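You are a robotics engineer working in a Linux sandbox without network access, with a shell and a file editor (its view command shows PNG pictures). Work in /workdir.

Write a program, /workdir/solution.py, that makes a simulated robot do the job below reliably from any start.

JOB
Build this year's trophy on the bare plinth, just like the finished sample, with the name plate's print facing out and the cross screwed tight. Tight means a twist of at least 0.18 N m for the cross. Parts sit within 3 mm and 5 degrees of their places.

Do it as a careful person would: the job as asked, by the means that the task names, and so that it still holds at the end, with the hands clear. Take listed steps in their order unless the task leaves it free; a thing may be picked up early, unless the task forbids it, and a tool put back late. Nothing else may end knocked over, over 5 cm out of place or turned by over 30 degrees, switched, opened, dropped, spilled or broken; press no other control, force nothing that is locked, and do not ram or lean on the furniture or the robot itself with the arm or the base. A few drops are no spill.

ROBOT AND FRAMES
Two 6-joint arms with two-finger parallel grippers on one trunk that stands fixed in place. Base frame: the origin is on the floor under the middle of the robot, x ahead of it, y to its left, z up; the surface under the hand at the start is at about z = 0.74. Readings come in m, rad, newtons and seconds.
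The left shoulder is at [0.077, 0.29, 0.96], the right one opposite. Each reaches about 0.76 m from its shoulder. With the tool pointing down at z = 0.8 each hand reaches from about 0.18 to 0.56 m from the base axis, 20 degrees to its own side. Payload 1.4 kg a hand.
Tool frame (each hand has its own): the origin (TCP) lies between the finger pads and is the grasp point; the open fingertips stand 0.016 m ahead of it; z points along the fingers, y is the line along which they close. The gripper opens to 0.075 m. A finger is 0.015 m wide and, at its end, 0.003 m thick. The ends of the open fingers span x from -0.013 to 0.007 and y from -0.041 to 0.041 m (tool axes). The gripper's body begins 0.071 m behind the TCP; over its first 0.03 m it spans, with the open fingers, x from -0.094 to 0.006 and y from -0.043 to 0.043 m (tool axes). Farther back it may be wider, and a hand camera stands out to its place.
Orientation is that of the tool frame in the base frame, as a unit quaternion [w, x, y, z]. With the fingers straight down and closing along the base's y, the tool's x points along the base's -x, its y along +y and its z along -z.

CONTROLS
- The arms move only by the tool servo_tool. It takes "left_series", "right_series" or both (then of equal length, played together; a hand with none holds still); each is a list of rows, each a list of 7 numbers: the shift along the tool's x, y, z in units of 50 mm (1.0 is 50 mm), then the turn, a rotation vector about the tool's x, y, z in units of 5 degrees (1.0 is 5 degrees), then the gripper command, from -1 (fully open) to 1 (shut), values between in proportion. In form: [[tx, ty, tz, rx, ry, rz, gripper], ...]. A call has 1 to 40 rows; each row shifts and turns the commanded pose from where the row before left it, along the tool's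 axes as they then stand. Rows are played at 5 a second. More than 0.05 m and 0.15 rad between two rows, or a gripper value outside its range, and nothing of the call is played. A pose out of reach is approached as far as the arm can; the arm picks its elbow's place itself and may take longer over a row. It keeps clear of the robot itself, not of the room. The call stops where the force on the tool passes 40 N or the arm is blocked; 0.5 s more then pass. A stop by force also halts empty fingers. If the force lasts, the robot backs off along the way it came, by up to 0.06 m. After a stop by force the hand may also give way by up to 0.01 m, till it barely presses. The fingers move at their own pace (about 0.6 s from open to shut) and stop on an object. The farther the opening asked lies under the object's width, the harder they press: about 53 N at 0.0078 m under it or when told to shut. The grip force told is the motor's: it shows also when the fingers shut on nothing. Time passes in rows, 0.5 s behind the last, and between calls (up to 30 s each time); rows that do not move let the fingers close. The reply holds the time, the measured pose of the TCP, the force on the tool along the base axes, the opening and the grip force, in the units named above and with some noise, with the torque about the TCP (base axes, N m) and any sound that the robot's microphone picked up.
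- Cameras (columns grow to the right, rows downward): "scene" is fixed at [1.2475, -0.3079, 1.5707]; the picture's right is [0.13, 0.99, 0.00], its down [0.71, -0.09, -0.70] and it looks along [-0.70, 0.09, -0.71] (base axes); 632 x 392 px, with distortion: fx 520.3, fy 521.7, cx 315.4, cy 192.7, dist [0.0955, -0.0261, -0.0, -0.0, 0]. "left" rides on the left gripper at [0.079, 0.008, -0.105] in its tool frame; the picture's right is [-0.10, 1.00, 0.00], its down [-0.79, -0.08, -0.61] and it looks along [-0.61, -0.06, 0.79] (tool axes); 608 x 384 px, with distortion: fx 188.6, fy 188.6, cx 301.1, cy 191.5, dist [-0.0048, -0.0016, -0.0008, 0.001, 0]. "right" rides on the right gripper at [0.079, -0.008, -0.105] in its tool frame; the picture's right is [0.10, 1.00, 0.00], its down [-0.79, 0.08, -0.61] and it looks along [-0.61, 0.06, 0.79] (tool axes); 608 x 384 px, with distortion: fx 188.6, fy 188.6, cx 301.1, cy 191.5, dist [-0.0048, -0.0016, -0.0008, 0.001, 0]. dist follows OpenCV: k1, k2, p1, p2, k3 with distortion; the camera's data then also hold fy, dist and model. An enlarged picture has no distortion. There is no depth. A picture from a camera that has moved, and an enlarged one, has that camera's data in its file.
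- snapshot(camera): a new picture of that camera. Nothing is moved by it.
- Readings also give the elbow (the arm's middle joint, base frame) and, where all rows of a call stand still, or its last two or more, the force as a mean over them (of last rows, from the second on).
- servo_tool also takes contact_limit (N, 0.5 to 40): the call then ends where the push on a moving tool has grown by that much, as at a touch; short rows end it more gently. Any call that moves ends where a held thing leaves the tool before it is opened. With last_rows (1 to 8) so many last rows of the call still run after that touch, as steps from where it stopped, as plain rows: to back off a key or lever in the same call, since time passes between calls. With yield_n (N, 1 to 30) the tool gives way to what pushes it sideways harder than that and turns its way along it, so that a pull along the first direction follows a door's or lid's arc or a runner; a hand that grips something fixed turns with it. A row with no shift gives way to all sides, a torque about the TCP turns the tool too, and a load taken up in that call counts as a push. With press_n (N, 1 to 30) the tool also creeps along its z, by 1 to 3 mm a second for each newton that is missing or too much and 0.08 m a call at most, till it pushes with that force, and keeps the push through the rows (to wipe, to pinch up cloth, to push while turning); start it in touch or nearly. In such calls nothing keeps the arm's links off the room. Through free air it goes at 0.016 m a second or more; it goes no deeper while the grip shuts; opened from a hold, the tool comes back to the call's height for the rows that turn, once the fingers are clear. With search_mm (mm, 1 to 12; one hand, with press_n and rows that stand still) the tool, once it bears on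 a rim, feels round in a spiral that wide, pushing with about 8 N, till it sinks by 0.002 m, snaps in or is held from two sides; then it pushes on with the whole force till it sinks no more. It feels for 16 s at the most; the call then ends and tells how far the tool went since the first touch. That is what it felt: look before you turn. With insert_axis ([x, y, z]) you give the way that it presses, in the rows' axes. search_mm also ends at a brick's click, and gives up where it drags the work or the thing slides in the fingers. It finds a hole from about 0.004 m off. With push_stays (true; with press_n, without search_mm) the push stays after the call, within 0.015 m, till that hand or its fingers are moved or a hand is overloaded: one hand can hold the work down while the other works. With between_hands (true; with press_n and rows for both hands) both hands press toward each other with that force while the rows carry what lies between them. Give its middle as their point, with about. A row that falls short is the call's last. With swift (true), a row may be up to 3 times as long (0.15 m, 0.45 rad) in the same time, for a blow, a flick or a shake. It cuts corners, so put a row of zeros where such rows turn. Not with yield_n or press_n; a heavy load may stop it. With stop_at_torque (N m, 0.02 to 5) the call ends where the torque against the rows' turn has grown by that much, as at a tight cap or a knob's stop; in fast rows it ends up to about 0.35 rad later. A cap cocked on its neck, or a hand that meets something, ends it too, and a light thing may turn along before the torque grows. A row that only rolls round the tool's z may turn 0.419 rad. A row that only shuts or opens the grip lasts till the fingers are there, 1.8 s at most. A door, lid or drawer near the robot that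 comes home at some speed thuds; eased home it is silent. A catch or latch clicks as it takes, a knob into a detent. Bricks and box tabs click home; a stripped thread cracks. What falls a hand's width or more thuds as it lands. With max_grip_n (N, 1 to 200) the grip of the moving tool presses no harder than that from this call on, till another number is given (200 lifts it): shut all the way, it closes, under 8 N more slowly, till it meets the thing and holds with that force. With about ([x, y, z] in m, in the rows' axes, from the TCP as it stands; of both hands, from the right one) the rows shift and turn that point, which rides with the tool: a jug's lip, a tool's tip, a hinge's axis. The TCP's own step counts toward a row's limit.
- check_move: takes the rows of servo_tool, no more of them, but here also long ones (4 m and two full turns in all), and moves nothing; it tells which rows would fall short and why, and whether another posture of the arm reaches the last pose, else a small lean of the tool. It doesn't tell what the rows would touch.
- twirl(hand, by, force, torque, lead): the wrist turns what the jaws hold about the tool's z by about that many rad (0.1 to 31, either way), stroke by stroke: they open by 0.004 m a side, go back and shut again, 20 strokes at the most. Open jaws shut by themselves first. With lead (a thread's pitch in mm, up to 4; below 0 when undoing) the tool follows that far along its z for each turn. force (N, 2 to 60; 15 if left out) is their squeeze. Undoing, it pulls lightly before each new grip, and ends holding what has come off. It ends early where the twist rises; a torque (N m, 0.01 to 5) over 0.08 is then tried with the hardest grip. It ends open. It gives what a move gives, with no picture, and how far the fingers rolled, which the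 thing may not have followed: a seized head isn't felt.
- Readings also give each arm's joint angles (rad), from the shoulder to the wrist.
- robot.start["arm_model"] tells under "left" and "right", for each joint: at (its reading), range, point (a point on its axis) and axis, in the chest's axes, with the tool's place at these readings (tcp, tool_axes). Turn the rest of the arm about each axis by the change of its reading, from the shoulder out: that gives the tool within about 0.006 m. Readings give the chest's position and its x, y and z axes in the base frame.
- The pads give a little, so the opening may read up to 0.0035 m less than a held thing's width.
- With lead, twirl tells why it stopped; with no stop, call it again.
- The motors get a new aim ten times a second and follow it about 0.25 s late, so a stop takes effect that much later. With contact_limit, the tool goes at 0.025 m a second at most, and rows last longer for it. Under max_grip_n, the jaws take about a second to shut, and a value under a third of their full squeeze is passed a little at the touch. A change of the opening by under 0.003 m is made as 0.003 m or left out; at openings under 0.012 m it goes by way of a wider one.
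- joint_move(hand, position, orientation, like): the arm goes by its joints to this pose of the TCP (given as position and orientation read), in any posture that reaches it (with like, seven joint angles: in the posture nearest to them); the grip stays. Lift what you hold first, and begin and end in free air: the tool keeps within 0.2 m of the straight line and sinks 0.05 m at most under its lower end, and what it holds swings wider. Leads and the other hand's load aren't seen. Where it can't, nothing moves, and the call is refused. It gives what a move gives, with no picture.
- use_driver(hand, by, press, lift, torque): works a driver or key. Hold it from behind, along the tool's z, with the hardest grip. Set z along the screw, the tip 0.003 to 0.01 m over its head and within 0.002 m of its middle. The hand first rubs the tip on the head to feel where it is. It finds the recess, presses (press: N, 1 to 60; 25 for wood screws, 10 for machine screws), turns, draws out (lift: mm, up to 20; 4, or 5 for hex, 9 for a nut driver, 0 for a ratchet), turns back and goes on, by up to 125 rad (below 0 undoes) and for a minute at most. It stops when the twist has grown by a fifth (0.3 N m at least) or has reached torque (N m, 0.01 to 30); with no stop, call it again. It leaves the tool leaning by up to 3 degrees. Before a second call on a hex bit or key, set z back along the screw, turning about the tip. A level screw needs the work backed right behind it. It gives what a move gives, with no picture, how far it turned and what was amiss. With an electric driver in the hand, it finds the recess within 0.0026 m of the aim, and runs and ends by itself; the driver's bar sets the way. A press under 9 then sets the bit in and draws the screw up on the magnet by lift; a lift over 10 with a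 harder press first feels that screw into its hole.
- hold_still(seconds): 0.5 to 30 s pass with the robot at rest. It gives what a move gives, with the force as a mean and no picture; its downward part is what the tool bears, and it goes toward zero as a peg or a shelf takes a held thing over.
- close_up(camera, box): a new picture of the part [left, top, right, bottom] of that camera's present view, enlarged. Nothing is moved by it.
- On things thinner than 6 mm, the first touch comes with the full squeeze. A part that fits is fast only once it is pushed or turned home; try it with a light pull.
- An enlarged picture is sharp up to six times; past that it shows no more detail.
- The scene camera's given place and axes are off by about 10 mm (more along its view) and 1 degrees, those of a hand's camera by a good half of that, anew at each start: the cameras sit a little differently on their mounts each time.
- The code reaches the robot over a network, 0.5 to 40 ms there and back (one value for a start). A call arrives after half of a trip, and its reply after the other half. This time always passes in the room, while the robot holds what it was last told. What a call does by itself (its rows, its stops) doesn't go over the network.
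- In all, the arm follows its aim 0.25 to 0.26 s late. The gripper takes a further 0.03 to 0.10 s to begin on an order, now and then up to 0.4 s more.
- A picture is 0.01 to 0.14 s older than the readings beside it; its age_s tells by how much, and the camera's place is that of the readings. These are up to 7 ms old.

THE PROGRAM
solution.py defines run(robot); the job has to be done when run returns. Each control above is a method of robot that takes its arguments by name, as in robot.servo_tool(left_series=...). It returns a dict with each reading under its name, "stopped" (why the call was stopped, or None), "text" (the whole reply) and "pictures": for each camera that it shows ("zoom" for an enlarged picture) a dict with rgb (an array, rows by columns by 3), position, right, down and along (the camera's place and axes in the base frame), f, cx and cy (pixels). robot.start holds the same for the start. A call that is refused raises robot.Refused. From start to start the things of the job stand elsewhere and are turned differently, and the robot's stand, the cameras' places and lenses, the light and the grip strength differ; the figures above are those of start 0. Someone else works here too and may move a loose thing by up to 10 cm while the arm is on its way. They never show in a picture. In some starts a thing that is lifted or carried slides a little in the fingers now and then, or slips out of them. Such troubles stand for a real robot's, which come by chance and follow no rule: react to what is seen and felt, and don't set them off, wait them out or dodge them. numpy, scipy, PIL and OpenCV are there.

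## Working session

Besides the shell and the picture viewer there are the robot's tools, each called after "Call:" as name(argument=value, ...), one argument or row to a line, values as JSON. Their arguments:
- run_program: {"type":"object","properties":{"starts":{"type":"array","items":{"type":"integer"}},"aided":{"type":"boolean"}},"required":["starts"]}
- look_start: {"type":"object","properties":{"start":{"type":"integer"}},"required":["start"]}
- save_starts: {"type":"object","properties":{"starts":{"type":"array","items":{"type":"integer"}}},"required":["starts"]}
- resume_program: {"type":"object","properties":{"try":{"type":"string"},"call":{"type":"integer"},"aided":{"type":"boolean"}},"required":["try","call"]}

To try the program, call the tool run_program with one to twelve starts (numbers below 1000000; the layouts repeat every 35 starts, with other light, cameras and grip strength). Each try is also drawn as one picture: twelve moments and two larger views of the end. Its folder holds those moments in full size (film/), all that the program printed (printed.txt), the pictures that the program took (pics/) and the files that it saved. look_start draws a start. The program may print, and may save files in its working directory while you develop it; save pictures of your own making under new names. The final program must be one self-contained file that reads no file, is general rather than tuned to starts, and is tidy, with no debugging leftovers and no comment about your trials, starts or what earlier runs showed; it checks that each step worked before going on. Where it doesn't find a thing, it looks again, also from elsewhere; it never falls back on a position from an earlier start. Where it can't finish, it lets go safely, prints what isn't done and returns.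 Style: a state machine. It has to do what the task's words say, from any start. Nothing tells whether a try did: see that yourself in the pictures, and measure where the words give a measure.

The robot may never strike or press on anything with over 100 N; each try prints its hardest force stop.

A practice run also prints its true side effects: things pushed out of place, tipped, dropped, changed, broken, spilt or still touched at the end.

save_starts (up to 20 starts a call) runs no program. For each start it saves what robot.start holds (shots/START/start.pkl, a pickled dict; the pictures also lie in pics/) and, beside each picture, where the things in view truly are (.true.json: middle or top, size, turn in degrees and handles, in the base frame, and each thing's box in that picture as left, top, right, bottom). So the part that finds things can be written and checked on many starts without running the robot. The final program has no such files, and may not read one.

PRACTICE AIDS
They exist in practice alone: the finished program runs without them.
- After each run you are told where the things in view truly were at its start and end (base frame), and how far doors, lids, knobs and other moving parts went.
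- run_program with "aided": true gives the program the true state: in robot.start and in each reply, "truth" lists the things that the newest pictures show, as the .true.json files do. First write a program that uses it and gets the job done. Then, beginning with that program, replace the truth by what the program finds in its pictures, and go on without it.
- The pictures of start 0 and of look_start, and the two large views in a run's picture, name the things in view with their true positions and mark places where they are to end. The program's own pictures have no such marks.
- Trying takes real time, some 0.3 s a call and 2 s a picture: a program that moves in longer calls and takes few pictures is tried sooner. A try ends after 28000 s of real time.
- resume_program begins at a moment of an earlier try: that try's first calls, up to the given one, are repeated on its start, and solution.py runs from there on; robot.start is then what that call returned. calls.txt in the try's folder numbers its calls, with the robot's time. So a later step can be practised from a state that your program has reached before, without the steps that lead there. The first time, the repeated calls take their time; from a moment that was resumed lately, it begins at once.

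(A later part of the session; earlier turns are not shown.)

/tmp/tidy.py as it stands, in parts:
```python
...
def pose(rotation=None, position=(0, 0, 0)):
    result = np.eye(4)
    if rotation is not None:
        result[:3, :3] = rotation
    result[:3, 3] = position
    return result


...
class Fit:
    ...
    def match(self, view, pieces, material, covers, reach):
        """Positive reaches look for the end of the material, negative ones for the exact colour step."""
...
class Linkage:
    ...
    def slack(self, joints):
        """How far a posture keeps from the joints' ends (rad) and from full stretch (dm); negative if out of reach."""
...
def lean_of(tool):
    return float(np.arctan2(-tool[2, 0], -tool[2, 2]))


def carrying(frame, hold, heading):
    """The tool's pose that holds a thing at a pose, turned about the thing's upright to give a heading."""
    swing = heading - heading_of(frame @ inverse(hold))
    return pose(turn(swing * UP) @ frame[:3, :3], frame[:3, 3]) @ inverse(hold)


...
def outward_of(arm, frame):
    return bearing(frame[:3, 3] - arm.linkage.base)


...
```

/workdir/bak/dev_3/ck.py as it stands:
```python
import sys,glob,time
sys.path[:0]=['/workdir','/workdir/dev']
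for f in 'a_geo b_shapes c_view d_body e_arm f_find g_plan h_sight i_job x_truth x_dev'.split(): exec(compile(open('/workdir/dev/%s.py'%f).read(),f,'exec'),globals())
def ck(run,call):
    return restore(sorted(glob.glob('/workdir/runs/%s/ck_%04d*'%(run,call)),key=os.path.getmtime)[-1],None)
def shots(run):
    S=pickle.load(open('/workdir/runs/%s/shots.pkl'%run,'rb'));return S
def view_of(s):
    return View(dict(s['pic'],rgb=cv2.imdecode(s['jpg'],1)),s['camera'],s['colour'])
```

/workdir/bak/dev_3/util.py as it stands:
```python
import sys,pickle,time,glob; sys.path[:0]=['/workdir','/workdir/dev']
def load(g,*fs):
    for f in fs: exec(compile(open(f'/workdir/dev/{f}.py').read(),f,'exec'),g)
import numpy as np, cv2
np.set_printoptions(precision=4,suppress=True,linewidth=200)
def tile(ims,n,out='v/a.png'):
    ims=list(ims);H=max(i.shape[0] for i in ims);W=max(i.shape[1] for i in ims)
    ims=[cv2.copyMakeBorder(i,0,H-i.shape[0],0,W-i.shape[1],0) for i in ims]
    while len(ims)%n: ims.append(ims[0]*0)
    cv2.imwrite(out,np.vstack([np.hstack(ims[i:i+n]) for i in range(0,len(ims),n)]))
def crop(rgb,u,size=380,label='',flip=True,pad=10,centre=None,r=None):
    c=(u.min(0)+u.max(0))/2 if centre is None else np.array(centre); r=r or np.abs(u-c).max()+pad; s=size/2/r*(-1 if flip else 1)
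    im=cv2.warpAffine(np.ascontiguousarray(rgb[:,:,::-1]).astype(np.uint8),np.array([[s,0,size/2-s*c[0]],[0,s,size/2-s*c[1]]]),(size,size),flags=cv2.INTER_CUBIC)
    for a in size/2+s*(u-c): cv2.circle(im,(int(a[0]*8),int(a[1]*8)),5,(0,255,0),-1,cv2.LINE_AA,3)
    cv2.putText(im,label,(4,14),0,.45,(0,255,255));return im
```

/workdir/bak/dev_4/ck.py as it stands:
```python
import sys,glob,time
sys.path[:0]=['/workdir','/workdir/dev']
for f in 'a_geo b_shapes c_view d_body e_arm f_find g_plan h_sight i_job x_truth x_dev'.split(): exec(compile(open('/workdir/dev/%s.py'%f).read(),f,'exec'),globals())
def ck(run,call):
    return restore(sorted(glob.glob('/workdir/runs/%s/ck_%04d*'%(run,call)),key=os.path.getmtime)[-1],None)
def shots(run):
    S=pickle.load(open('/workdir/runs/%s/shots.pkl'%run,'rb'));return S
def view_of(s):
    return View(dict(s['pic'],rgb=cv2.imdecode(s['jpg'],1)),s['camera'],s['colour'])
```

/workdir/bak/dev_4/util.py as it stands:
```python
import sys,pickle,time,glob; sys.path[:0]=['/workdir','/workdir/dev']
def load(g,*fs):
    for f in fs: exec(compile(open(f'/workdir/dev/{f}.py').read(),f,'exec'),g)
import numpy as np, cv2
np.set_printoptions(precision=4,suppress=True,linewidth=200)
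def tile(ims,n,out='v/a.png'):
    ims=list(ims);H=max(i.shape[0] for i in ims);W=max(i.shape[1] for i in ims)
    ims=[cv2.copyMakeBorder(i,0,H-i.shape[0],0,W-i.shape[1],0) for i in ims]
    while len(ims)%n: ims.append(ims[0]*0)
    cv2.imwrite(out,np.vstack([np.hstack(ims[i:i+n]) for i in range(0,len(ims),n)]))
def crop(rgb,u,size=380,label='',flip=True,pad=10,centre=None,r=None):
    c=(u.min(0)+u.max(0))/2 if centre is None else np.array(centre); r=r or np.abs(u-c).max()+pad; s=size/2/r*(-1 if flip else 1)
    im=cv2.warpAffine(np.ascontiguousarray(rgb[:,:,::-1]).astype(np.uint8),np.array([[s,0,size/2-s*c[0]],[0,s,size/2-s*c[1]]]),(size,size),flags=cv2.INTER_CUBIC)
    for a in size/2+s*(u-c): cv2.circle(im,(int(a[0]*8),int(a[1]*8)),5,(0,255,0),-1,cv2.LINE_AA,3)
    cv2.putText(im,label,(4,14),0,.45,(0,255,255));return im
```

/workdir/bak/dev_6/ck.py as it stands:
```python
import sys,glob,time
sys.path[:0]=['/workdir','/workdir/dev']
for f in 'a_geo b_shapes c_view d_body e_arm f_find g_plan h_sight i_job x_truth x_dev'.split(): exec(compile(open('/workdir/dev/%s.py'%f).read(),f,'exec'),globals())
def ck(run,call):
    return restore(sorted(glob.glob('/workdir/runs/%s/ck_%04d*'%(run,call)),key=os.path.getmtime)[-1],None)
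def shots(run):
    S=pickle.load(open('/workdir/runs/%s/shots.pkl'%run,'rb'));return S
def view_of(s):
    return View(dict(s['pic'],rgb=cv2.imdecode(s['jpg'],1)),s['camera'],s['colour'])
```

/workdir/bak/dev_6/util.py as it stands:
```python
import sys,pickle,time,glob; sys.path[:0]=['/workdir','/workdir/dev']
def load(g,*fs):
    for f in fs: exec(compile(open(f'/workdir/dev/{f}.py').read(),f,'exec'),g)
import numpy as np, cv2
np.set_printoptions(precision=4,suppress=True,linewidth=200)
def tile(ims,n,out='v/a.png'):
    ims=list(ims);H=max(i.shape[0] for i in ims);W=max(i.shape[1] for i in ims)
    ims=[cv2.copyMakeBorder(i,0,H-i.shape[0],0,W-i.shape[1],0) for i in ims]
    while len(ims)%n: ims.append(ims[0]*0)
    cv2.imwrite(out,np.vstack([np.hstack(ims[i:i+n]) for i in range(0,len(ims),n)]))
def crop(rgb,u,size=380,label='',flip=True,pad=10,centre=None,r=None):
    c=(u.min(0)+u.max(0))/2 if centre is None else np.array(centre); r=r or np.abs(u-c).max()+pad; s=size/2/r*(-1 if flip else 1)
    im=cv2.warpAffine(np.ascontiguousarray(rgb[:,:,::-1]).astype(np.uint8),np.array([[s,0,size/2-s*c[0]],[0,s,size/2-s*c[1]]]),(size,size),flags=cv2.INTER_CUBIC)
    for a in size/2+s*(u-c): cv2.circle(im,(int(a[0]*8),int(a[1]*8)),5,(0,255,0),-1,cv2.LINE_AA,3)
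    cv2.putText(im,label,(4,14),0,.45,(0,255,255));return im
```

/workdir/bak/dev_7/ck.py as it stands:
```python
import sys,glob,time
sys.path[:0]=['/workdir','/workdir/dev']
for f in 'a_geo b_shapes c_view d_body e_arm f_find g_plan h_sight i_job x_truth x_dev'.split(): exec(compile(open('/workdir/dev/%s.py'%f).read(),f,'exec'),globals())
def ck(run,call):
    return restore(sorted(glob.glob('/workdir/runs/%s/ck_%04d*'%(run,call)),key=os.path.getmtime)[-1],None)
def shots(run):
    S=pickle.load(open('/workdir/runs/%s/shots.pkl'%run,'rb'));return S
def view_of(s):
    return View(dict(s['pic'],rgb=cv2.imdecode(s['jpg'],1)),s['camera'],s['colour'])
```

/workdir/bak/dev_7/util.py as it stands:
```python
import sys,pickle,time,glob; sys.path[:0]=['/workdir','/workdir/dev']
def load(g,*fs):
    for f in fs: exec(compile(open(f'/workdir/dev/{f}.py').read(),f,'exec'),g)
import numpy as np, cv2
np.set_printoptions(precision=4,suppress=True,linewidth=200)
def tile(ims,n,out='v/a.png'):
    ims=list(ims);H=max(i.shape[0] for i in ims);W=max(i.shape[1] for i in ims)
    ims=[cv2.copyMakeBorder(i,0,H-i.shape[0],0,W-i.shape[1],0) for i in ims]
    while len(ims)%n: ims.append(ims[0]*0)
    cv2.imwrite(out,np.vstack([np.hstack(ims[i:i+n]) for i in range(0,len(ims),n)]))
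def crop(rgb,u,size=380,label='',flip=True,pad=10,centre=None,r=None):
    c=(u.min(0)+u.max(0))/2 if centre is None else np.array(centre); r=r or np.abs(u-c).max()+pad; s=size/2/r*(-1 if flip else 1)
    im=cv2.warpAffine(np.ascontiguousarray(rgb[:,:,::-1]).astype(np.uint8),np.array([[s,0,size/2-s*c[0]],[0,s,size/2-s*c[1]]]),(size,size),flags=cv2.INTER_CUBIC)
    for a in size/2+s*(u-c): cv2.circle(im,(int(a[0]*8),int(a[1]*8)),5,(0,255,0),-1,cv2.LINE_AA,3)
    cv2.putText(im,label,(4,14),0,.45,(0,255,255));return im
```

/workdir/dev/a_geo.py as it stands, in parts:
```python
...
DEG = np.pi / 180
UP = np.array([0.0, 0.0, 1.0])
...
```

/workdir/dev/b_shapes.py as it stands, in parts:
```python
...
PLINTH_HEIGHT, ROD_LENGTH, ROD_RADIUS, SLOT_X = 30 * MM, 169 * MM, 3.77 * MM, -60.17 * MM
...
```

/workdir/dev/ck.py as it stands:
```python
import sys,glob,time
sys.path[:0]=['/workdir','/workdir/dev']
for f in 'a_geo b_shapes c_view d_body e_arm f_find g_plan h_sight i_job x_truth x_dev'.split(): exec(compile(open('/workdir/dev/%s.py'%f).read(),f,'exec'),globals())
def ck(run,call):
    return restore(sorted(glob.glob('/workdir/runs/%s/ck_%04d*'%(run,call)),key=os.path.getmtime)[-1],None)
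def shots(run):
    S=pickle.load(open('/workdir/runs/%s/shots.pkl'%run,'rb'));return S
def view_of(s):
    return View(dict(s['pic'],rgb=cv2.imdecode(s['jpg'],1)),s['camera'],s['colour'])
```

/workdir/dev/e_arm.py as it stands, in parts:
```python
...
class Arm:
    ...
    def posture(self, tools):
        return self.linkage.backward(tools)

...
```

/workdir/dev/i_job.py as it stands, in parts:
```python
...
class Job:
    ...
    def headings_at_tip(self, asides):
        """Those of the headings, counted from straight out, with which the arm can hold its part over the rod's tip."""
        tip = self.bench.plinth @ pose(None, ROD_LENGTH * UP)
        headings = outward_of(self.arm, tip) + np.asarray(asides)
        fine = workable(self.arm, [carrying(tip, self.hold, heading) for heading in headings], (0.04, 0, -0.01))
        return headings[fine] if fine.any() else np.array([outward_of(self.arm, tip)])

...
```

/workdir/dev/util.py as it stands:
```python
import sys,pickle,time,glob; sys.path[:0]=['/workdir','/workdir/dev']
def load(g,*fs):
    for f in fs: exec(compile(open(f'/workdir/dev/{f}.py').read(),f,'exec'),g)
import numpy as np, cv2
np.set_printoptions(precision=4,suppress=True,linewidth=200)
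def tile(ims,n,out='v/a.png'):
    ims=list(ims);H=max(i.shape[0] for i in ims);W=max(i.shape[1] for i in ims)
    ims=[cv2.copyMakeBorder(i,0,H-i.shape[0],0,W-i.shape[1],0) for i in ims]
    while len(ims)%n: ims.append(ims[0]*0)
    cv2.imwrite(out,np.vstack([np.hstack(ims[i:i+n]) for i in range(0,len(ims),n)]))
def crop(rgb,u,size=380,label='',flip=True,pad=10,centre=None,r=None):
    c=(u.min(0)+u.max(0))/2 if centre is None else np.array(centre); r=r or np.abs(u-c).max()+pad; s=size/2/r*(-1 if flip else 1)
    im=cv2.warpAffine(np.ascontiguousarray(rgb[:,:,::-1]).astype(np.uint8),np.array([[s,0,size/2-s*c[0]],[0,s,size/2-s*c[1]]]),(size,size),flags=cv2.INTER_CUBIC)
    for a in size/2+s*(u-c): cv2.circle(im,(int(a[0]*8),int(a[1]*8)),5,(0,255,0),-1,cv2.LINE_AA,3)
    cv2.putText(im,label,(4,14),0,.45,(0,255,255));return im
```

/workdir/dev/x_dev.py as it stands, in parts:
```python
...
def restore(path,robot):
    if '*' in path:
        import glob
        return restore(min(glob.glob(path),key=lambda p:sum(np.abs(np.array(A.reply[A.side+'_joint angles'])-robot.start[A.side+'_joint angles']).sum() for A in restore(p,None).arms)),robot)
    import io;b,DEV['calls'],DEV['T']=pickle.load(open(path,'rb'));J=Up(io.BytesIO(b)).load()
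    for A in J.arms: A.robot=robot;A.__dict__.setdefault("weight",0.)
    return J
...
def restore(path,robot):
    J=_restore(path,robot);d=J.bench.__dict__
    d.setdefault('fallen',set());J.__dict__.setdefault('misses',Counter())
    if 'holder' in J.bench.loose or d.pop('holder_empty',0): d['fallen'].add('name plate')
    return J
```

```bash
cd /workdir && cat > dev/t69.py <<'E'
from ck import *
for run in sorted(glob.glob('runs/050_*')):
    J=restore(sorted(glob.glob(run+'/ck_*START_CROSS*'))[0],None);arm=J.arm
    tip = J.bench.plinth @ pose(None, ROD_LENGTH * UP)
    hs=outward_of(arm,tip)+np.arange(30,-41,-10)*DEG
    T=np.array([carrying(tip,J.hold,h) for h in hs]);P=arm.posture(T)
    print(run[5:],arm.side,'%.2f'%tip[0,3],'lean %.0f'%(lean_of(T[0])/DEG),arm.linkage.slack(P),(J.headings_at_tip(np.arange(30,-41,-10)*DEG)-outward_of(arm,tip))/DEG)
    if '84' in run: print(P,arm.linkage.limits.T)
E
OMP_NUM_THREADS=1 python3 dev/t69.py
cat > /tmp/h.py <<'E'
import glob,re,numpy as np
from collections import defaultdict
H=defaultdict(list)
for f in sorted(glob.glob('/workdir/runs/04[49]_*/log.txt')+glob.glob('/workdir/runs/050_*/log.txt')):
    st=None;prev=None
    for l in open(f):
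        m=re.match(r'(\d+)\[\d+\] == (\w+) (.*)',l)
        if m: st=(m[2],m[3].strip());prev=None;continue
        m=re.match(r'(\d+)\[\d+\] sight \[(.*?)\] (\S+)',l)
        if m:
            c,h=int(m[1]),float(m[3]);off=[float(x) for x in m[2].split()]
            if prev and c-prev[0]==4 and prev[1]>2.5 and h<2.0: H[st[1]].append(h)
            prev=(c,h)
        elif 'settle' in l: prev=None
for k,v in H.items(): print(k,np.sort(v).round(1).tolist())
E
python3 /tmp/h.py
```

```text
050_start100 right 0.43 lean 92 [0.31 0.3  0.28 0.28 0.29 0.31 0.33 0.23] [ 30.  20.  10.   0. -10. -20. -30. -40.]
050_start102 right 0.50 lean 91 [0.41 0.39 0.37 0.36 0.37 0.39 0.43 0.25] [ 30.  20.  10.   0. -10. -20. -30. -40.]
050_start70 left 0.54 lean 95 [0.39 0.36 0.34 0.33 0.33 0.34 0.36 0.28] [ 30.  20.  10.   0. -10. -20. -30. -40.]
050_start71 right 0.38 lean 92 [0.19 0.19 0.19 0.19 0.2  0.21 0.23 0.16] [ 30.  20.  10.   0. -10. -20. -30. -40.]
050_start73 left 0.43 lean 92 [0.47 0.44 0.41 0.4  0.4  0.42 0.44 0.26] [ 30.  20.  10.   0. -10. -20. -30. -40.]
050_start74 left 0.43 lean 92 [0.21 0.2  0.19 0.19 0.18 0.19 0.19 0.15] [ 30.  20.  10.   0. -10. -20. -30. -40.]
050_start77 right 0.54 lean 79 [0.51 0.74 0.86 0.85 0.87 0.77 0.54 0.33] [ 30.  20.  10.   0. -10. -20. -30. -40.]
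050_start79 right 0.58 lean 92 [0.51 0.49 0.47 0.47 0.48 0.5  0.51 0.29] [ 30.  20.  10.   0. -10. -20. -30. -40.]
050_start82 right 0.48 lean 92 [0.47 0.44 0.42 0.42 0.43 0.45 0.49 0.28] [ 30.  20.  10.   0. -10. -20. -30. -40.]
050_start84 right 0.37 lean 92 [0.17 0.17 0.18 0.18 0.19 0.2  0.21 0.12] [ 30.  20.  10.   0. -10. -20. -30. -40.]
[[ 0.3   0.18  2.71 -1.37  0.69  0.06]
 [ 0.39  0.11  2.8  -1.37  0.95  0.04]
 [ 0.52  0.05  2.85 -1.36  1.25  0.03]
 [ 0.66  0.03  2.87 -1.35  1.56  0.02]
 [ 0.8   0.04  2.85 -1.34  1.88  0.01]
 [ 0.92  0.09  2.8  -1.34  2.18  0.  ]
 [ 1.02  0.16  2.72 -1.32  2.45 -0.01]
 [ 1.08  0.23  2.61 -1.3   2.68 -0.02]] [[-2.58 -1.54  0.03 -1.54  0.03 -2.06]
 [ 3.02  2.06  3.05  1.54  3.11  2.06]]
050_start97 right 0.44 lean 92 [0.22 0.21 0.2  0.2  0.21 0.23 0.25 0.19] [ 30.  20.  10.   0. -10. -20. -30. -40.]
050_start99 left 0.54 lean 89 [0.52 0.63 0.6  0.59 0.6  0.63 0.51 0.29] [ 30.  20.  10.   0. -10. -20. -30. -40.]
round foot [-9.2, -8.9, -8.4, -8.0, -7.8, -7.5, -7.4, -7.0, -6.8, -6.7, -6.4, -6.2, -6.1, -6.0, -6.0, -5.9, -5.8, -5.6, -5.5, -5.5, -5.4, -4.7, -4.6, -3.8, -2.8, -2.3, -2.2, -1.4, 0.3]
large ring [-12.2, -11.2, -10.5, -9.1, -9.0, -8.9, -8.6, -8.3, -8.2, -7.8, -7.7, -7.6, -7.6, -7.3, -7.3, -7.1, -7.1, -7.0, -6.9, -6.3, -5.4, -5.3, -5.2, -4.9, -0.9]
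cone [-8.6, -8.2, -8.1, -8.0, -7.8, -7.6, -7.6, -7.5, -7.4, -7.4, -7.3, -7.1, -6.9, -6.8, -6.6, -6.5, -6.4, -6.1, -5.5, -5.2, -4.4, -4.2, -4.1, -3.6]
medium ring [-11.8, -10.4, -10.0, -9.5, -9.4, -9.1, -9.0, -9.0, -8.8, -8.6, -8.2, -8.1, -7.9, -7.9, -7.8, -7.7, -7.5, -7.4, -7.2, -6.9, -6.6, -5.5, -5.4, -5.2]
stem [-10.9, -10.4, -10.1, -9.1, -8.7, -8.6, -8.5, -8.4, -8.2, -8.0, -7.8, -7.8, -7.7, -7.3, -6.6, -6.6, -6.5, -6.4, -6.2, -6.1, -5.9, -5.8, -5.4, -5.4]
small ring [-10.5, -10.2, -10.2, -9.8, -9.3, -8.9, -8.9, -8.5, -8.3, -8.2, -8.0, -8.0, -7.8, -7.8, -7.7, -7.6, -7.3, -7.0, -6.9, -6.8, -6.4, -6.2, -5.6, -5.4]
collar [-12.6, -11.3, -11.0, -10.6, -10.0, -9.7, -9.1, -8.3, -8.2, -8.0, -7.6, -7.6, -7.5, -7.4, -7.2, -6.6, -6.6, -6.6, -6.6, -6.4, -5.9, -5.9, -5.7, -5.7, -0.9, -0.3]
neck [-12.6, -10.0, -9.9, -9.6, -9.2, -8.9, -8.8, -8.5, -8.5, -8.3, -8.2, -8.0, -8.0, -7.9, -7.8, -7.8, -7.6, -7.6, -7.6, -7.3, -7.3, -7.2, -5.1, -5.0, -0.2]
crown [-9.9, -8.8, -8.4, -7.6, -7.4, -7.4, -7.4, -7.2, -7.2, -7.1, -7.0, -6.9, -6.8, -6.8, -6.8, -6.6, -6.5, -6.4, -6.4, -6.2, -5.5, -5.4, -5.2, -4.0, -1.5]
cross [-3.3, -2.6, -2.1, -1.8, -1.8, -1.8, -1.7, -1.7, -1.7, -1.7, -1.6, -1.6, -1.5, -1.5, -1.4, -1.2, -1.2, -1.2, -1.2, -1.2, -1.1, -1.1, -1.0, -1.0, -0.9, -0.9, -0.9, -0.7, -0.7, -0.6, -0.5, -0.4, -0.4, -0.4, -0.3, -0.3, -0.2, -0.2, -0.2, -0.1, 0.2, 0.2, 0.3, 0.3, 1.0, 1.4, 1.7, 1.9]
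```

```bash
cd /workdir && cat dev/f_find.py | sed -n '1,140p'; grep -n "ROD" dev/b_shapes.py
```

```text
# ---------------------------------------------------------------- finding things in pictures

def twist(frame):
    return np.concatenate([frame[..., :3, 3], turn_vector(frame[..., :3, :3])], -1)


def nudged(frame, change):
    return frame @ pose(turn(change[3:]), change[:3])


def fit_fingers(view, opening, mount):
    """The tool's pose in its camera's frame, tried from several distances."""
    pieces, fits = fingers(opening)[:6], []
    for nearer in np.arange(-18, 19, 6) * MM:
        guess = shifted(inverse(mount), (0, 0, -nearer))
        _, frame = sighted(view, [(pieces, "dark")], guess, 0.2)
        roots = apply(frame, block((-90, 15), (-80, 80), (-22, -60)))
        fits.append(Fit([(view, pieces, "dark", [roots])], pose(guess[:3, :3], frame[:3, 3]), [0.01] * 6))
    return max(fits, key=lambda fit: fit.support - 0.1 * fit.error)


def front_of_plinth(built):
    """The brass at the plinth's front: the slot's rim, and the plate once it stands in it."""
    return SLOT_RIM + ([apply(goal_on_plinth("name plate"), PLATE_TOP)] if "name plate" in built else [])


def fit_plinth(view, guess, shift, tilt, covers=(), built=()):
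    """The plinth's pose in the camera's frame, from a guess that may be off by a shift and a tilt."""
    spread, swing = [shift] * 3 + [tilt] * 3, 2 * (shift / np.linalg.norm(guess[:3, 3]) + tilt)
    front, fits = front_of_plinth(built), []
    stack = [np.vstack(placed(name)) for name in built if name != "name plate"]

    def hidden(frame, pieces):
        return list(covers) + [apply(frame, piece) for piece in stack + pieces]

    for body, reaches in (([(PLINTH_BLOCK, "dark")], (10, 5, -3)), ([], (-20, -14, -8, -5)), ([(PLINTH_FACE, "grey")], (4, -4))):
        _, frame = sighted(view, body + [(front, "brass")], guess, swing)
        if shift > 0.004:
            frame = Fit([(view, *mark, hidden(frame, front[1:])) for mark in body] + [(view, front, "brass", hidden(frame, []))],
                        frame, spread, (30, 15, 8)).frame
        marks = [(view, pieces, material, hidden(frame, front[1:] + ROD))
                 for pieces, material in ((PLINTH_FACE, None), (SLOT_RIM, "brass"), (SLOT, None))]
        frame = Fit(marks[:2], frame, spread, reaches).frame
        fits.append(Fit(marks + [(view, ROD + ROD_TIP, None, hidden(frame, front[1:]))], frame, spread, (-4, -3, -2)))
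        if fits[-1].support > 0.93:
            break
    return max(fits, key=lambda fit: fit.support)


def share(view, material, pieces, frame, covers=()):
    """How much of a shape's uncovered silhouette shows a material."""
    mask = silhouette(view, pieces, frame) & ~silhouette(view, covers, np.eye(4))
    return float(view.maps[material][mask].mean()) if mask.any() else 0.0


def dark_blocks(view, table):
    """Places of the dark patches on the table that are about as large as a plinth, nearest first."""
    places = []
    for blob in blobs(grown(grown(view.maps["dark"] > 0.5, -1), 1), 150):
        place = view.on_plane(centroid(blob), table + 0.02)
        size = silhouette(view, PLINTH_BLOCK, inverse(view.camera) @ pose(None, place + 0.01 * UP)).sum()
        if 0.3 * size < blob.sum() < 2.8 * size and view.maps["table"][grown(blob, 4) & ~grown(blob, 2)].mean() > 0.5:
            places.append(place)
    return sorted(places, key=np.linalg.norm)


def first_plinth_fit(view, place, built=()):
    """Fits a plinth that is turned any way; None unless it fits well and its rod is as bare or as full as told."""
    guesses = [inverse(view.camera) @ pose(turn([0, 0, yaw]), place + 0.01 * UP) @ pose(None, (0.008, 0, 0))
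               for yaw in np.arange(0, 360, 15) * DEG]
    marks = [(PLINTH_BLOCK, "dark"), (front_of_plinth(built), "brass")]
    ranked = sorted((sighted(view, marks, guess, 0.1) for guess in guesses), key=lambda found: -found[0])
    fit = max((fit_plinth(view, frame, 0.015, 0.04, (), built) for _, frame in ranked[:3]), key=lambda fit: fit.support)
    shown = [share(view, STACK[name].material, placed(name), fit.frame) > 0.4 for name in ("round foot", "cone", "crown")]
    note('first',place,fit.support,shown,fit=(PLINTH_BLOCK,fit.frame))
    return fit if fit.support > (0.65 if built else 0.85) and shown[1] == ("cone" in built) and shown[2] >= ("crown" in built) else None


class Calibration:
    """Fits the arms' errors and the plinth's pose to sightings of the plinth.

    The values: for each arm six joint offsets, the flex of three joints and six for its camera's mount;
    then two for the tilt of the robot's stand and four for the plinth.
    """

    USUAL = np.r_[np.zeros(6), 0.001, 0.003, 0.005]
    SPREAD = np.array([0.02, 0.02, 0.02, 0.05, 0.04, 0.04, 0.001, 0.004, 0.008])

    def __init__(self, arms, table):
        self.arms, self.table = arms, table
        self.hands, self.sightings = {}, {arm: [] for arm in arms}
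        self.values = np.r_[np.tile(np.r_[self.USUAL, np.zeros(6)], 2), np.zeros(6)]
        self.plinth = None

    @staticmethod
    def whitener(fit, shift, tilt):
        return np.linalg.inv(np.linalg.cholesky(fit.covariance + np.diag([shift ** 2] * 3 + [tilt ** 2] * 3)))

    def add_fingers(self, arm, fit):
        self.hands[arm] = fit.frame, self.whitener(fit, 0.0001, 0.002)
        arm.mount = inverse(fit.frame)

    def add_plinth(self, arm, fit):
        if self.plinth is None:
            seen = arm.camera @ fit.frame
            self.values[32:] = *seen[:2, 3], self.table + PLINTH_HEIGHT, bearing(seen[:3, 0])
        self.sightings[arm].append((arm.links.copy(), inverse(fit.frame), self.whitener(fit, 0.0006, 0.003)))
        self.values = least_squares(self.misses, self.values, loss="soft_l1", f_scale=2, x_scale=0.01, max_nfev=25).x
        self.adopt(self.values)

    def adopt(self, values):
        middle = np.mean([arm.linkage.base for arm in self.arms], 0)
        for arm, own in zip(self.arms, values[:30].reshape(2, 15)):
            arm.offsets, arm.flex = own[:6], np.r_[0, own[6:9], 0, 0]
            arm.mount = inverse(nudged(self.hands[arm][0], own[9:]))
            arm.linkage.stand = pose(turn([*values[30:32], 0]), middle) @ pose(None, -middle)
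        self.plinth = standing(*values[32:])

    def sighting_misses(self, arm):
        if not self.sightings[arm]:
            return np.zeros((0, 6))
        links, unseen, whiteners = map(np.array, zip(*self.sightings[arm]))
        errors = unseen @ np.linalg.inv(arm.linkage.forward(arm.bent(links)) @ arm.mount) @ self.plinth
        return (whiteners @ twist(errors)[..., None])[..., 0]

    def misses(self, values):
        self.adopt(values)
        rows = [values[30:32] / 0.03, [(values[34] - self.table - PLINTH_HEIGHT) / 0.005]]
        for arm, own in zip(self.arms, values[:30].reshape(2, 15)):
            rows += [(own[:9] - self.USUAL) / self.SPREAD, self.hands[arm][1] @ own[9:], self.sighting_misses(arm).ravel()]
        return np.concatenate(rows)

    def agreeing(self, arm):
        """How many of an arm's sightings the fitted model explains."""
        return int(np.sum(np.linalg.norm(self.sighting_misses(arm), axis=1) < 8))


def fit_thing(view, shape, guess, shift, tilt, covers=()):
    """A thing's pose in the camera's frame, from a guess that may be off by a shift and a tilt."""
62:PLINTH_HEIGHT, ROD_LENGTH, ROD_RADIUS, SLOT_X = 30 * MM, 169 * MM, 3.77 * MM, -60.17 * MM
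67:ROD = lathe([(3.77, 0), (3.77, 163)])
68:ROD_TIP = lathe([(3.86, 163), (3.86, 166.5), (3.1, 168.9)])
```

```bash
cd /workdir && cat dev/c_view.py
```

```text
# ---------------------------------------------------------------- pictures

class View:
    """An enlarged (distortion-free) picture, its lens and its material maps."""

    def __init__(self, picture, camera=None, table_colour=None):
        self.camera = camera
        self.rgb = picture["rgb"].astype(np.float32)
        self.height, self.width = self.rgb.shape[:2]
        self.focal = picture["f"]
        self.centre = np.array([picture["cx"], picture["cy"]])
        logs = np.log(cv2.GaussianBlur(self.rgb, (0, 0), 0.9) + 6.0)
        green, blue, light = logs[..., 1] - logs[..., 0], logs[..., 2] - logs[..., 1], logs[..., 1]
        reddish = (green < -0.42) & (blue > -0.5) & (logs[..., 0] > 3.7)
        if reddish.mean() > 0.15 or table_colour is None:
            table_colour = [float(np.median(m[reddish])) for m in (green, blue, light)] if reddish.any() \
                else [-0.68, -0.12, 4.2]
        self.table_colour = table_colour
        green, blue, light = (m - c for m, c in zip((green, blue, light), table_colour))
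        brass, yellow = ramp(-blue, 0.25, 0.55), ramp(-blue, 0.14, 0.26)
        grey = ramp(green, 0.17, 0.37) * (1 - brass)
        gold = yellow * ramp(1.5 * green - blue, 0.7, 0.86)         # brass in any light, but never wood
        bright = ramp(light, 0.15, 0.45)
        self.maps = {"yellow": yellow, "brass": brass, "gold": gold,
                     "grey": grey, "white": grey * ramp(light, 0.0, 0.3),
                     "dark": np.maximum(grey * (1 - bright), ramp(-light, 0.45, 0.8)),
                     "table": (1 - yellow) * (1 - grey)}

    @cached_property
    def over_table(self):
        """The convex outline of the table's top, which parts things at its edge from the floor beyond."""
        mask = np.zeros((self.height, self.width), np.uint8)
        top = cv2.findNonZero(np.uint8(grown(grown(self.maps["table"] > 0.8, -3), 2)))
        return (mask if top is None else cv2.fillConvexPoly(mask, cv2.convexHull(top), 1)) > 0

    def project(self, points):
        return points[..., :2] / np.maximum(points[..., 2:], 0.005) * self.focal + self.centre

    def ray(self, pixel):
        return np.r_[(np.asarray(pixel) - self.centre) / self.focal, 1.0]

    def on_plane(self, pixel, height):
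        """Where the ray through a pixel meets a level plane; far away if it does not."""
        ray = self.camera[:3, :3] @ self.ray(pixel)
        return self.camera[:3, 3] + ray * (height - self.camera[2, 3]) / min(ray[2], -0.02)

    def contains(self, pixels, margin=0.0):
        return np.all((pixels > margin) & (pixels < [self.width - 1 - margin, self.height - 1 - margin]), axis=-1)

    def across(self, image, pixels, normals, offsets):
        """Samples of an image along the normals through the pixels."""
        at = (pixels[:, None] + offsets[None, :, None] * normals[:, None]).astype(np.float32)
        return cv2.remap(image, at[..., 0], at[..., 1], cv2.INTER_LINEAR, borderMode=cv2.BORDER_REPLICATE)

    def material_edges(self, pixels, normals, material, reach):
        """Offsets at which a material ends along each normal, and how clearly it does."""
        band = int(np.clip(reach // 2, 2, 6))
        offsets = np.arange(-reach - band, reach + band) + 0.5
        sums = np.cumsum(np.pad(self.across(self.maps[material], pixels, normals, offsets), ((0, 0), (1, 0))), 1)
        step = (2 * sums[:, band:-band] - sums[:, :-2 * band] - sums[:, 2 * band:]) / band
        places = np.arange(-reach, reach + 1)
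        best = np.argmax(step * (1 - 0.3 * np.abs(places) / reach), 1)
        return places[best].astype(float), step[np.arange(len(best)), best]

    def colour_edges(self, pixels, normals, reach):
        """Sub-pixel offsets of the strongest colour step along each normal, and its clarity."""
        offsets = np.arange(-reach - 2, reach + 2.01, 0.5)
        colours = self.across(self.rgb, pixels, normals, offsets)
        smooth = (colours[:, :-2] + colours[:, 1:-1] + colours[:, 2:]) / 3
        step = np.linalg.norm(smooth[:, 4:] - smooth[:, :-4], axis=2)
        places = offsets[3:-3]
        best = 1 + np.argmax((step * (1 - 0.4 * np.abs(places) / reach))[:, 1:-1], 1)
        before, peak, after = (step[np.arange(len(best)), best + k] for k in (-1, 0, 1))
        fraction = np.clip((before - after) / np.minimum(2 * (before - 2 * peak + after), -1e-3), -1, 1)
        return places[best] + 0.5 * fraction, np.clip((peak - 4) / 16, 0, 1)


def ramp(values, low, high):
    return np.clip((values - low) / (high - low), 0, 1).astype(np.float32)


def hull_of(view, points):
    """Indices and pixels of the convex outline of camera-frame points, with its outward normals."""
    pixels = view.project(points)
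    order = cv2.convexHull(pixels.astype(np.float32), returnPoints=False, clockwise=False).ravel()
    sides = np.roll(pixels[order], -1, 0) - pixels[order]
    lengths = np.maximum(np.linalg.norm(sides, axis=1), 1e-9)
    return order, pixels[order], np.c_[sides[:, 1], -sides[:, 0]] / lengths[:, None], lengths


def within(hull, pixels, margin=0.0):
    _, corners, normals, _ = hull
    return np.all(pixels @ normals.T - np.sum(corners * normals, 1) < margin, axis=1)


def outline(view, pieces, frame, covers=(), spacing=3.0):
    """Points on the visible silhouette of a union of convex pieces (in their own frame) and their normals.

    frame takes the pieces into the camera's frame; covers are pieces that hide them, already in that frame.
    """
    hulls = [hull_of(view, apply(frame, piece)) for piece in pieces]
    points, normals, owners = [], [], []
    for index, (piece, (order, _, outward, lengths)) in enumerate(zip(pieces, hulls)):
        ends = np.cumsum(lengths)
        at = np.arange(0.5, ends[-1], max(spacing, ends[-1] / 600))
        side = np.searchsorted(ends, at)
        share = (1 - (ends[side] - at) / lengths[side])[:, None]
        points.append(piece[order[side]] * (1 - share) + piece[np.roll(order, -1)[side]] * share)
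        normals.append(outward[side])
        owners.append(np.full(len(at), index))
    points, normals, owners = np.vstack(points), np.vstack(normals), np.concatenate(owners)
    pixels = view.project(apply(frame, points))
    keep = view.contains(pixels, 3)
    for index, hull in enumerate(hulls):
        keep &= (owners == index) | ~within(hull, pixels + 0.3 * normals)
    for cover in covers:
        keep &= ~within(hull_of(view, cover), pixels, 2 + view.focal * 0.004)
    return points[keep], normals[keep]


def blobs(mask, least):
    """The mask of each connected patch that has at least so many pixels."""
    count, labels, stats, _ = cv2.connectedComponentsWithStats(mask.astype(np.uint8))
    return [labels == index for index in range(1, count) if stats[index, cv2.CC_STAT_AREA] >= least]


def grown(mask, by):
    size = 2 * abs(by) + 1
    return (cv2.dilate if by > 0 else cv2.erode)(mask.astype(np.uint8), np.ones((size, size), np.uint8)) > 0


def filled(mask):
    """A mask without its holes."""
    mask = np.uint8(mask)
    return cv2.drawContours(mask, cv2.findContours(mask, cv2.RETR_EXTERNAL, cv2.CHAIN_APPROX_SIMPLE)[0], -1, 1, cv2.FILLED) > 0


def centroid(mask):
    moments = cv2.moments(mask.astype(np.uint8))
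    return np.array([moments["m10"], moments["m01"]]) / max(moments["m00"], 1)


def silhouette(view, pieces, frame):
    mask = np.zeros((view.height, view.width), np.uint8)
    for piece in pieces:
        corners = np.clip(hull_of(view, apply(frame, piece))[1], -4000, 4000)
        cv2.fillConvexPoly(mask, np.round(corners * 8).astype(np.int32), 1, shift=3)
    return mask > 0


def sighted(view, features, frame, angle):
    """Swings a guessed pose about the camera, by at most an angle, to where its outline best meets its material.

    Returns how well it meets there, and that pose.
    """
    reach = int(np.clip(angle * view.focal, 4, 400))
    step = max(1, reach // 40)
    shifts = np.arange(-(reach // step), reach // step + 1)
    total = np.zeros((len(shifts), len(shifts)))
    for pieces, material in features:
        small = cv2.resize(view.maps[material], None, fx=1 / step, fy=1 / step, interpolation=cv2.INTER_AREA)
        margin = len(shifts) // 2
        mask = np.zeros(np.array(small.shape) + 2 * margin, np.uint8)
        for piece in pieces:
            corners = np.clip(hull_of(view, apply(frame, piece))[1] / step + margin, -4000, 4000)
            cv2.fillConvexPoly(mask, np.round(corners * 8).astype(np.int32), 1, shift=3)
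        ring = np.ones((7, 7), np.uint8)
        inner, outer = mask - cv2.erode(mask, ring), cv2.dilate(mask, ring) - mask
        template = (inner / max(inner.sum(), 1) - outer / max(outer.sum(), 1)).astype(np.float32)
        total += cv2.matchTemplate(np.pad(small - 0.5, 2 * margin), template, cv2.TM_CCORR)
    total *= 1 - 0.25 * np.hypot(*np.meshgrid(shifts, shifts)) * step / reach
    row, column = np.unravel_index(np.argmax(total), total.shape)
    middle = np.clip(view.project(apply(frame, np.vstack(features[0][0]).mean(0))), 0, [view.width, view.height])
    before, after = unit(view.ray(middle)), unit(view.ray(middle + step * shifts[[column, row]]))
    return total.max() / len(features), pose(turn(np.cross(before, after))) @ frame


class Fit:
    """A shape's pose in the camera's frame, fitted to the edges in one or more views from one place.

    features: (view, convex pieces, material or None, covers) for each outline that is to be matched.
    spread: how far the guess may be off, along and about the shape's own axes.
    """

    def __init__(self, features, guess, spread, reaches=(24, 12, 6, -3, -2)):
        self.frame, self.support, self.error = guess, 0.0, np.inf
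        self.covariance = np.diag(np.square(spread))
        change = np.zeros(6)
        for reach in reaches:
            matches = [self.match(*feature, reach) for feature in features]
            if sum(np.count_nonzero(match[-1] > 0.3) for match in matches) < 12:
                self.support = 0.0
                return
            for _ in range(4):
                slopes, misses, weights = (np.concatenate(part) for part in
                                           zip(*(self.linearise(*match) for match in matches)))
                scale = max(0.6, abs(reach) / 4)
                trust = weights / (1 + (misses / scale) ** 2) ** 2 / (2.5 * scale) ** 2
                information = (slopes.T * trust) @ slopes + np.diag(1 / np.square(spread))
                change += np.linalg.solve(information, (slopes.T * trust) @ misses - change / np.square(spread))
                self.frame = guess @ pose(turn(change[3:]), change[:3])
        self.covariance = np.linalg.inv(information)
        close = (np.abs(misses) < 1.2) & (weights > 0.3)
        self.support = float(close.mean())
        self.error = float(np.sqrt(np.mean(misses[close] ** 2))) if close.any() else np.inf

    def match(self, view, pieces, material, covers, reach):
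        """Positive reaches look for the end of the material, negative ones for the exact colour step."""
        points, normals = outline(view, pieces, self.frame, covers)
        pixels = view.project(apply(self.frame, points))
        if not len(points):
            offsets = weights = np.zeros(0)
        elif reach > 0 and material:
            offsets, weights = view.material_edges(pixels, normals, material, reach)
            weights = np.where(weights > 0.3, weights, 0.0)
        else:
            offsets, weights = view.colour_edges(pixels, normals, abs(reach))
        return view, points, normals, pixels + offsets[:, None] * normals, weights

    def linearise(self, view, points, normals, targets, weights):
        seen = apply(self.frame, points)
        depth = np.maximum(seen[:, 2:], 0.005)
        along = view.focal / depth * np.c_[normals, -np.sum(normals * seen[:, :2], 1) / depth[:, 0]]
        along = along @ self.frame[:3, :3]
        return np.c_[along, np.cross(points, along)], np.sum((targets - view.project(seen)) * normals, 1), weights
```

```bash
cd /workdir && sed -n '140,185p' dev/f_find.py; cat sh.py | head -30; grep -n -B3 -A12 "def watch" dev/h_sight.py | head -5; sed -n '/def watch/,/def face_trophy/p' dev/h_sight.py
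```

```text
    """A thing's pose in the camera's frame, from a guess that may be off by a shift and a tilt."""
    spread = [shift] * 3 + [*np.broadcast_to(tilt, 3)]
    middle = apply(guess, shape.middle)
    _, aimed = sighted(view, [(shape.pieces, shape.material)], guess, 1.5 * shift / np.linalg.norm(middle))
    found = shifted(guess, apply(aimed, shape.middle) - middle)
    outer = [(view, shape.pieces, shape.material, covers)]
    features = outer + [(view, [detail], None, covers) for detail in shape.details
                        if -unit(middle) @ guess[:3, 2] > 0.15]
    starts = [guess, found, Fit(outer, found, spread, (16, 8)).frame]
    return max((Fit(features, start, spread, (-7, -5, -3, -2)) for start in starts), key=lambda fit: fit.support)


def fit_hand(view, guess, opening, shape, hold, covers):
    """The other arm's tool pose in the camera's frame, from the joint outline of its fingers and what they hold."""
    pieces, load = fingers(opening)[:6], [apply(hold, piece) for piece in shape.pieces]
    _, aimed = sighted(view, [(load + pieces, "dark"), (load, shape.material)], guess, 0.012 / np.linalg.norm(guess[:3, 3]))
    starts = [guess, shifted(guess, (aimed - guess)[:3, 3])]
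    return max((Fit([(view, pieces + load, None, covers)], start, [0.005] * 3 + [0.02] * 3, (-16, -12, -8, -5, -3)) for start in starts),
               key=lambda fit: fit.support)


def patches(view, least):
    """The patches of yellow and white on the table, with their holes filled."""
    return blobs(filled(grown(grown(view.maps["yellow"] + view.maps["white"] > 0.5, 1), -1) & view.over_table), least)


def overlap(mask, patch, occupied):
    """How well a silhouette matches a patch; it may also reach over other occupied pixels."""
    return np.count_nonzero(mask & occupied) / max(np.count_nonzero(mask | patch), 1)


def laid_over(view, patch, occupied, shape, rest, floor):
    """Moves a resting pose over a floor to where its silhouette covers a patch. Returns how well it does, and that pose."""
    into, height = inverse(view.camera), floor + apply(rest, shape.middle)[2]
    place = view.on_plane(centroid(patch), height)
    frame = shifted(rest, (*place[:2], floor))
    mask = silhouette(view, shape.pieces, into @ frame)
    if not 0.4 < np.count_nonzero(mask) / np.count_nonzero(patch) < 2.5:
        return 0.0, frame
    for _ in range(1 if view.over_table[mask].all() else 4):
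        frame = shifted(frame, place - view.on_plane(centroid(mask & view.over_table), height))
        mask = silhouette(view, shape.pieces, into @ frame)
    return overlap(mask, patch, occupied), frame


def slid_to(view, frame, point, height):
import sys;sys.path[:0]=['/workdir/dev']
from util import *
load(globals(),'a_geo','b_shapes','c_view')
# sh.py run idx... : overlay of stored fits
r=sorted(glob.glob('runs/%s*'%sys.argv[1]))[-1] if '/' not in sys.argv[1] else sys.argv[1]
S=pickle.load(open(r+'/shots.pkl','rb'));ims=[]
import os;sc=float(os.environ.get('S',.8))
idx=[j for a in sys.argv[2:] for j in (range(int(a.split(':')[0]),int(a.split(':')[1])+1) if ':' in a else [int(a)])]
for i in idx:
    s=S[i];rgb=cv2.imdecode(s['jpg'],1);v=View(dict(s['pic'],rgb=rgb));im=np.ascontiguousarray(rgb[:,:,::-1])
    for k,(pcs,G) in enumerate(s['fits']):
        for u in v.project(apply(G,outline(v,pcs,G,spacing=6)[0])): cv2.circle(im,(int(u[0]*8),int(u[1]*8)),7,[(0,255,0),(255,255,0),(255,0,255)][k%3],-1,cv2.LINE_AA,3)
    im=cv2.resize(im[::-1,::-1],None,fx=sc,fy=sc,interpolation=cv2.INTER_AREA);cv2.putText(im,'%d %s %s'%(i,s['side'],(s['notes'] or [''])[0][:30]),(4,14),0,.45,(0,255,255));ims.append(im)
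tile(ims,int(os.environ.get('N',4)))
302-        seen = self.measure(arm, name, goal, 0.005 if name == "cross" else 0.003, (0.02, 0.02, 0.1))
303-        return None if seen is None else twist(inverse(goal) @ seen)
304-
305:    def watch(self, watcher, across, postures):
306-        """Puts an arm where it sees the whole trophy across a heading, clear of the other arm's postures.
    def watch(self, watcher, across, postures):
        """Puts an arm where it sees the whole trophy across a heading, clear of the other arm's postures.

        Returns the plinth's pose in its camera's frame.
        """
        bench = self.bench
        tip = apply(bench.plinth, ROD_LENGTH * UP)
        points = np.vstack([apply(bench.plinth, PLINTH_POINTS), tip - 0.02 * UP, tip + circle(0.025, 0.02, 6)])
        choices = self.viewpoints(watcher, bench.obstacles(), tip + [-0.25, -0.3, -0.02], tip + [0.1, 0.3, 0.15], 6000, tip)
        choices = choices[watcher.sees(choices, points, alone=True).all(1) & watcher.sees(choices, points[:-6]).all(1)]
        choices = choices[watcher.apart(choices, watcher.other, postures) > 0.035]
        if not len(choices):
            raise Trouble("the %s arm finds no place to watch the rod from" % watcher.side)
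        sights = tip - (watcher.linkage.forward(choices) @ watcher.mount)[:, :3, 3]
        lengths = np.linalg.norm(sights, axis=1)
        behind = tip + sights * (tip[2] - bench.table) / np.maximum(-sights[:, 2:], 0.01)
        plain = (cdist(behind, bench.grid[bench.bare]) < 0.05).sum(1) > 3
        plain &= unblocked(behind, tip + 0.2 * sights, bench.things(["rod"]), 0.03)
        costs = (np.abs(np.abs(wrap(np.arctan2(sights[:, 1], sights[:, 0]) - across)) - np.pi / 2) * 3
                 + np.abs(np.arcsin(-sights[:, 2] / lengths) - 20 * DEG) * 3 + lengths * 8 - 0.9 * plain)
        note('watch',len(choices),plain[np.argmin(costs)],costs.min(),sights[np.argmin(costs)],across/DEG)
        watcher.go(choices[np.argmin(costs)], bench.obstacles())
        return self.measure_plinth(watcher)

    def face_trophy(self, arm):
```

```bash
cd /workdir && S=.7 N=2 python3 sh.py runs/050_start102 190 192 204 218
```

```text
(no output)
```

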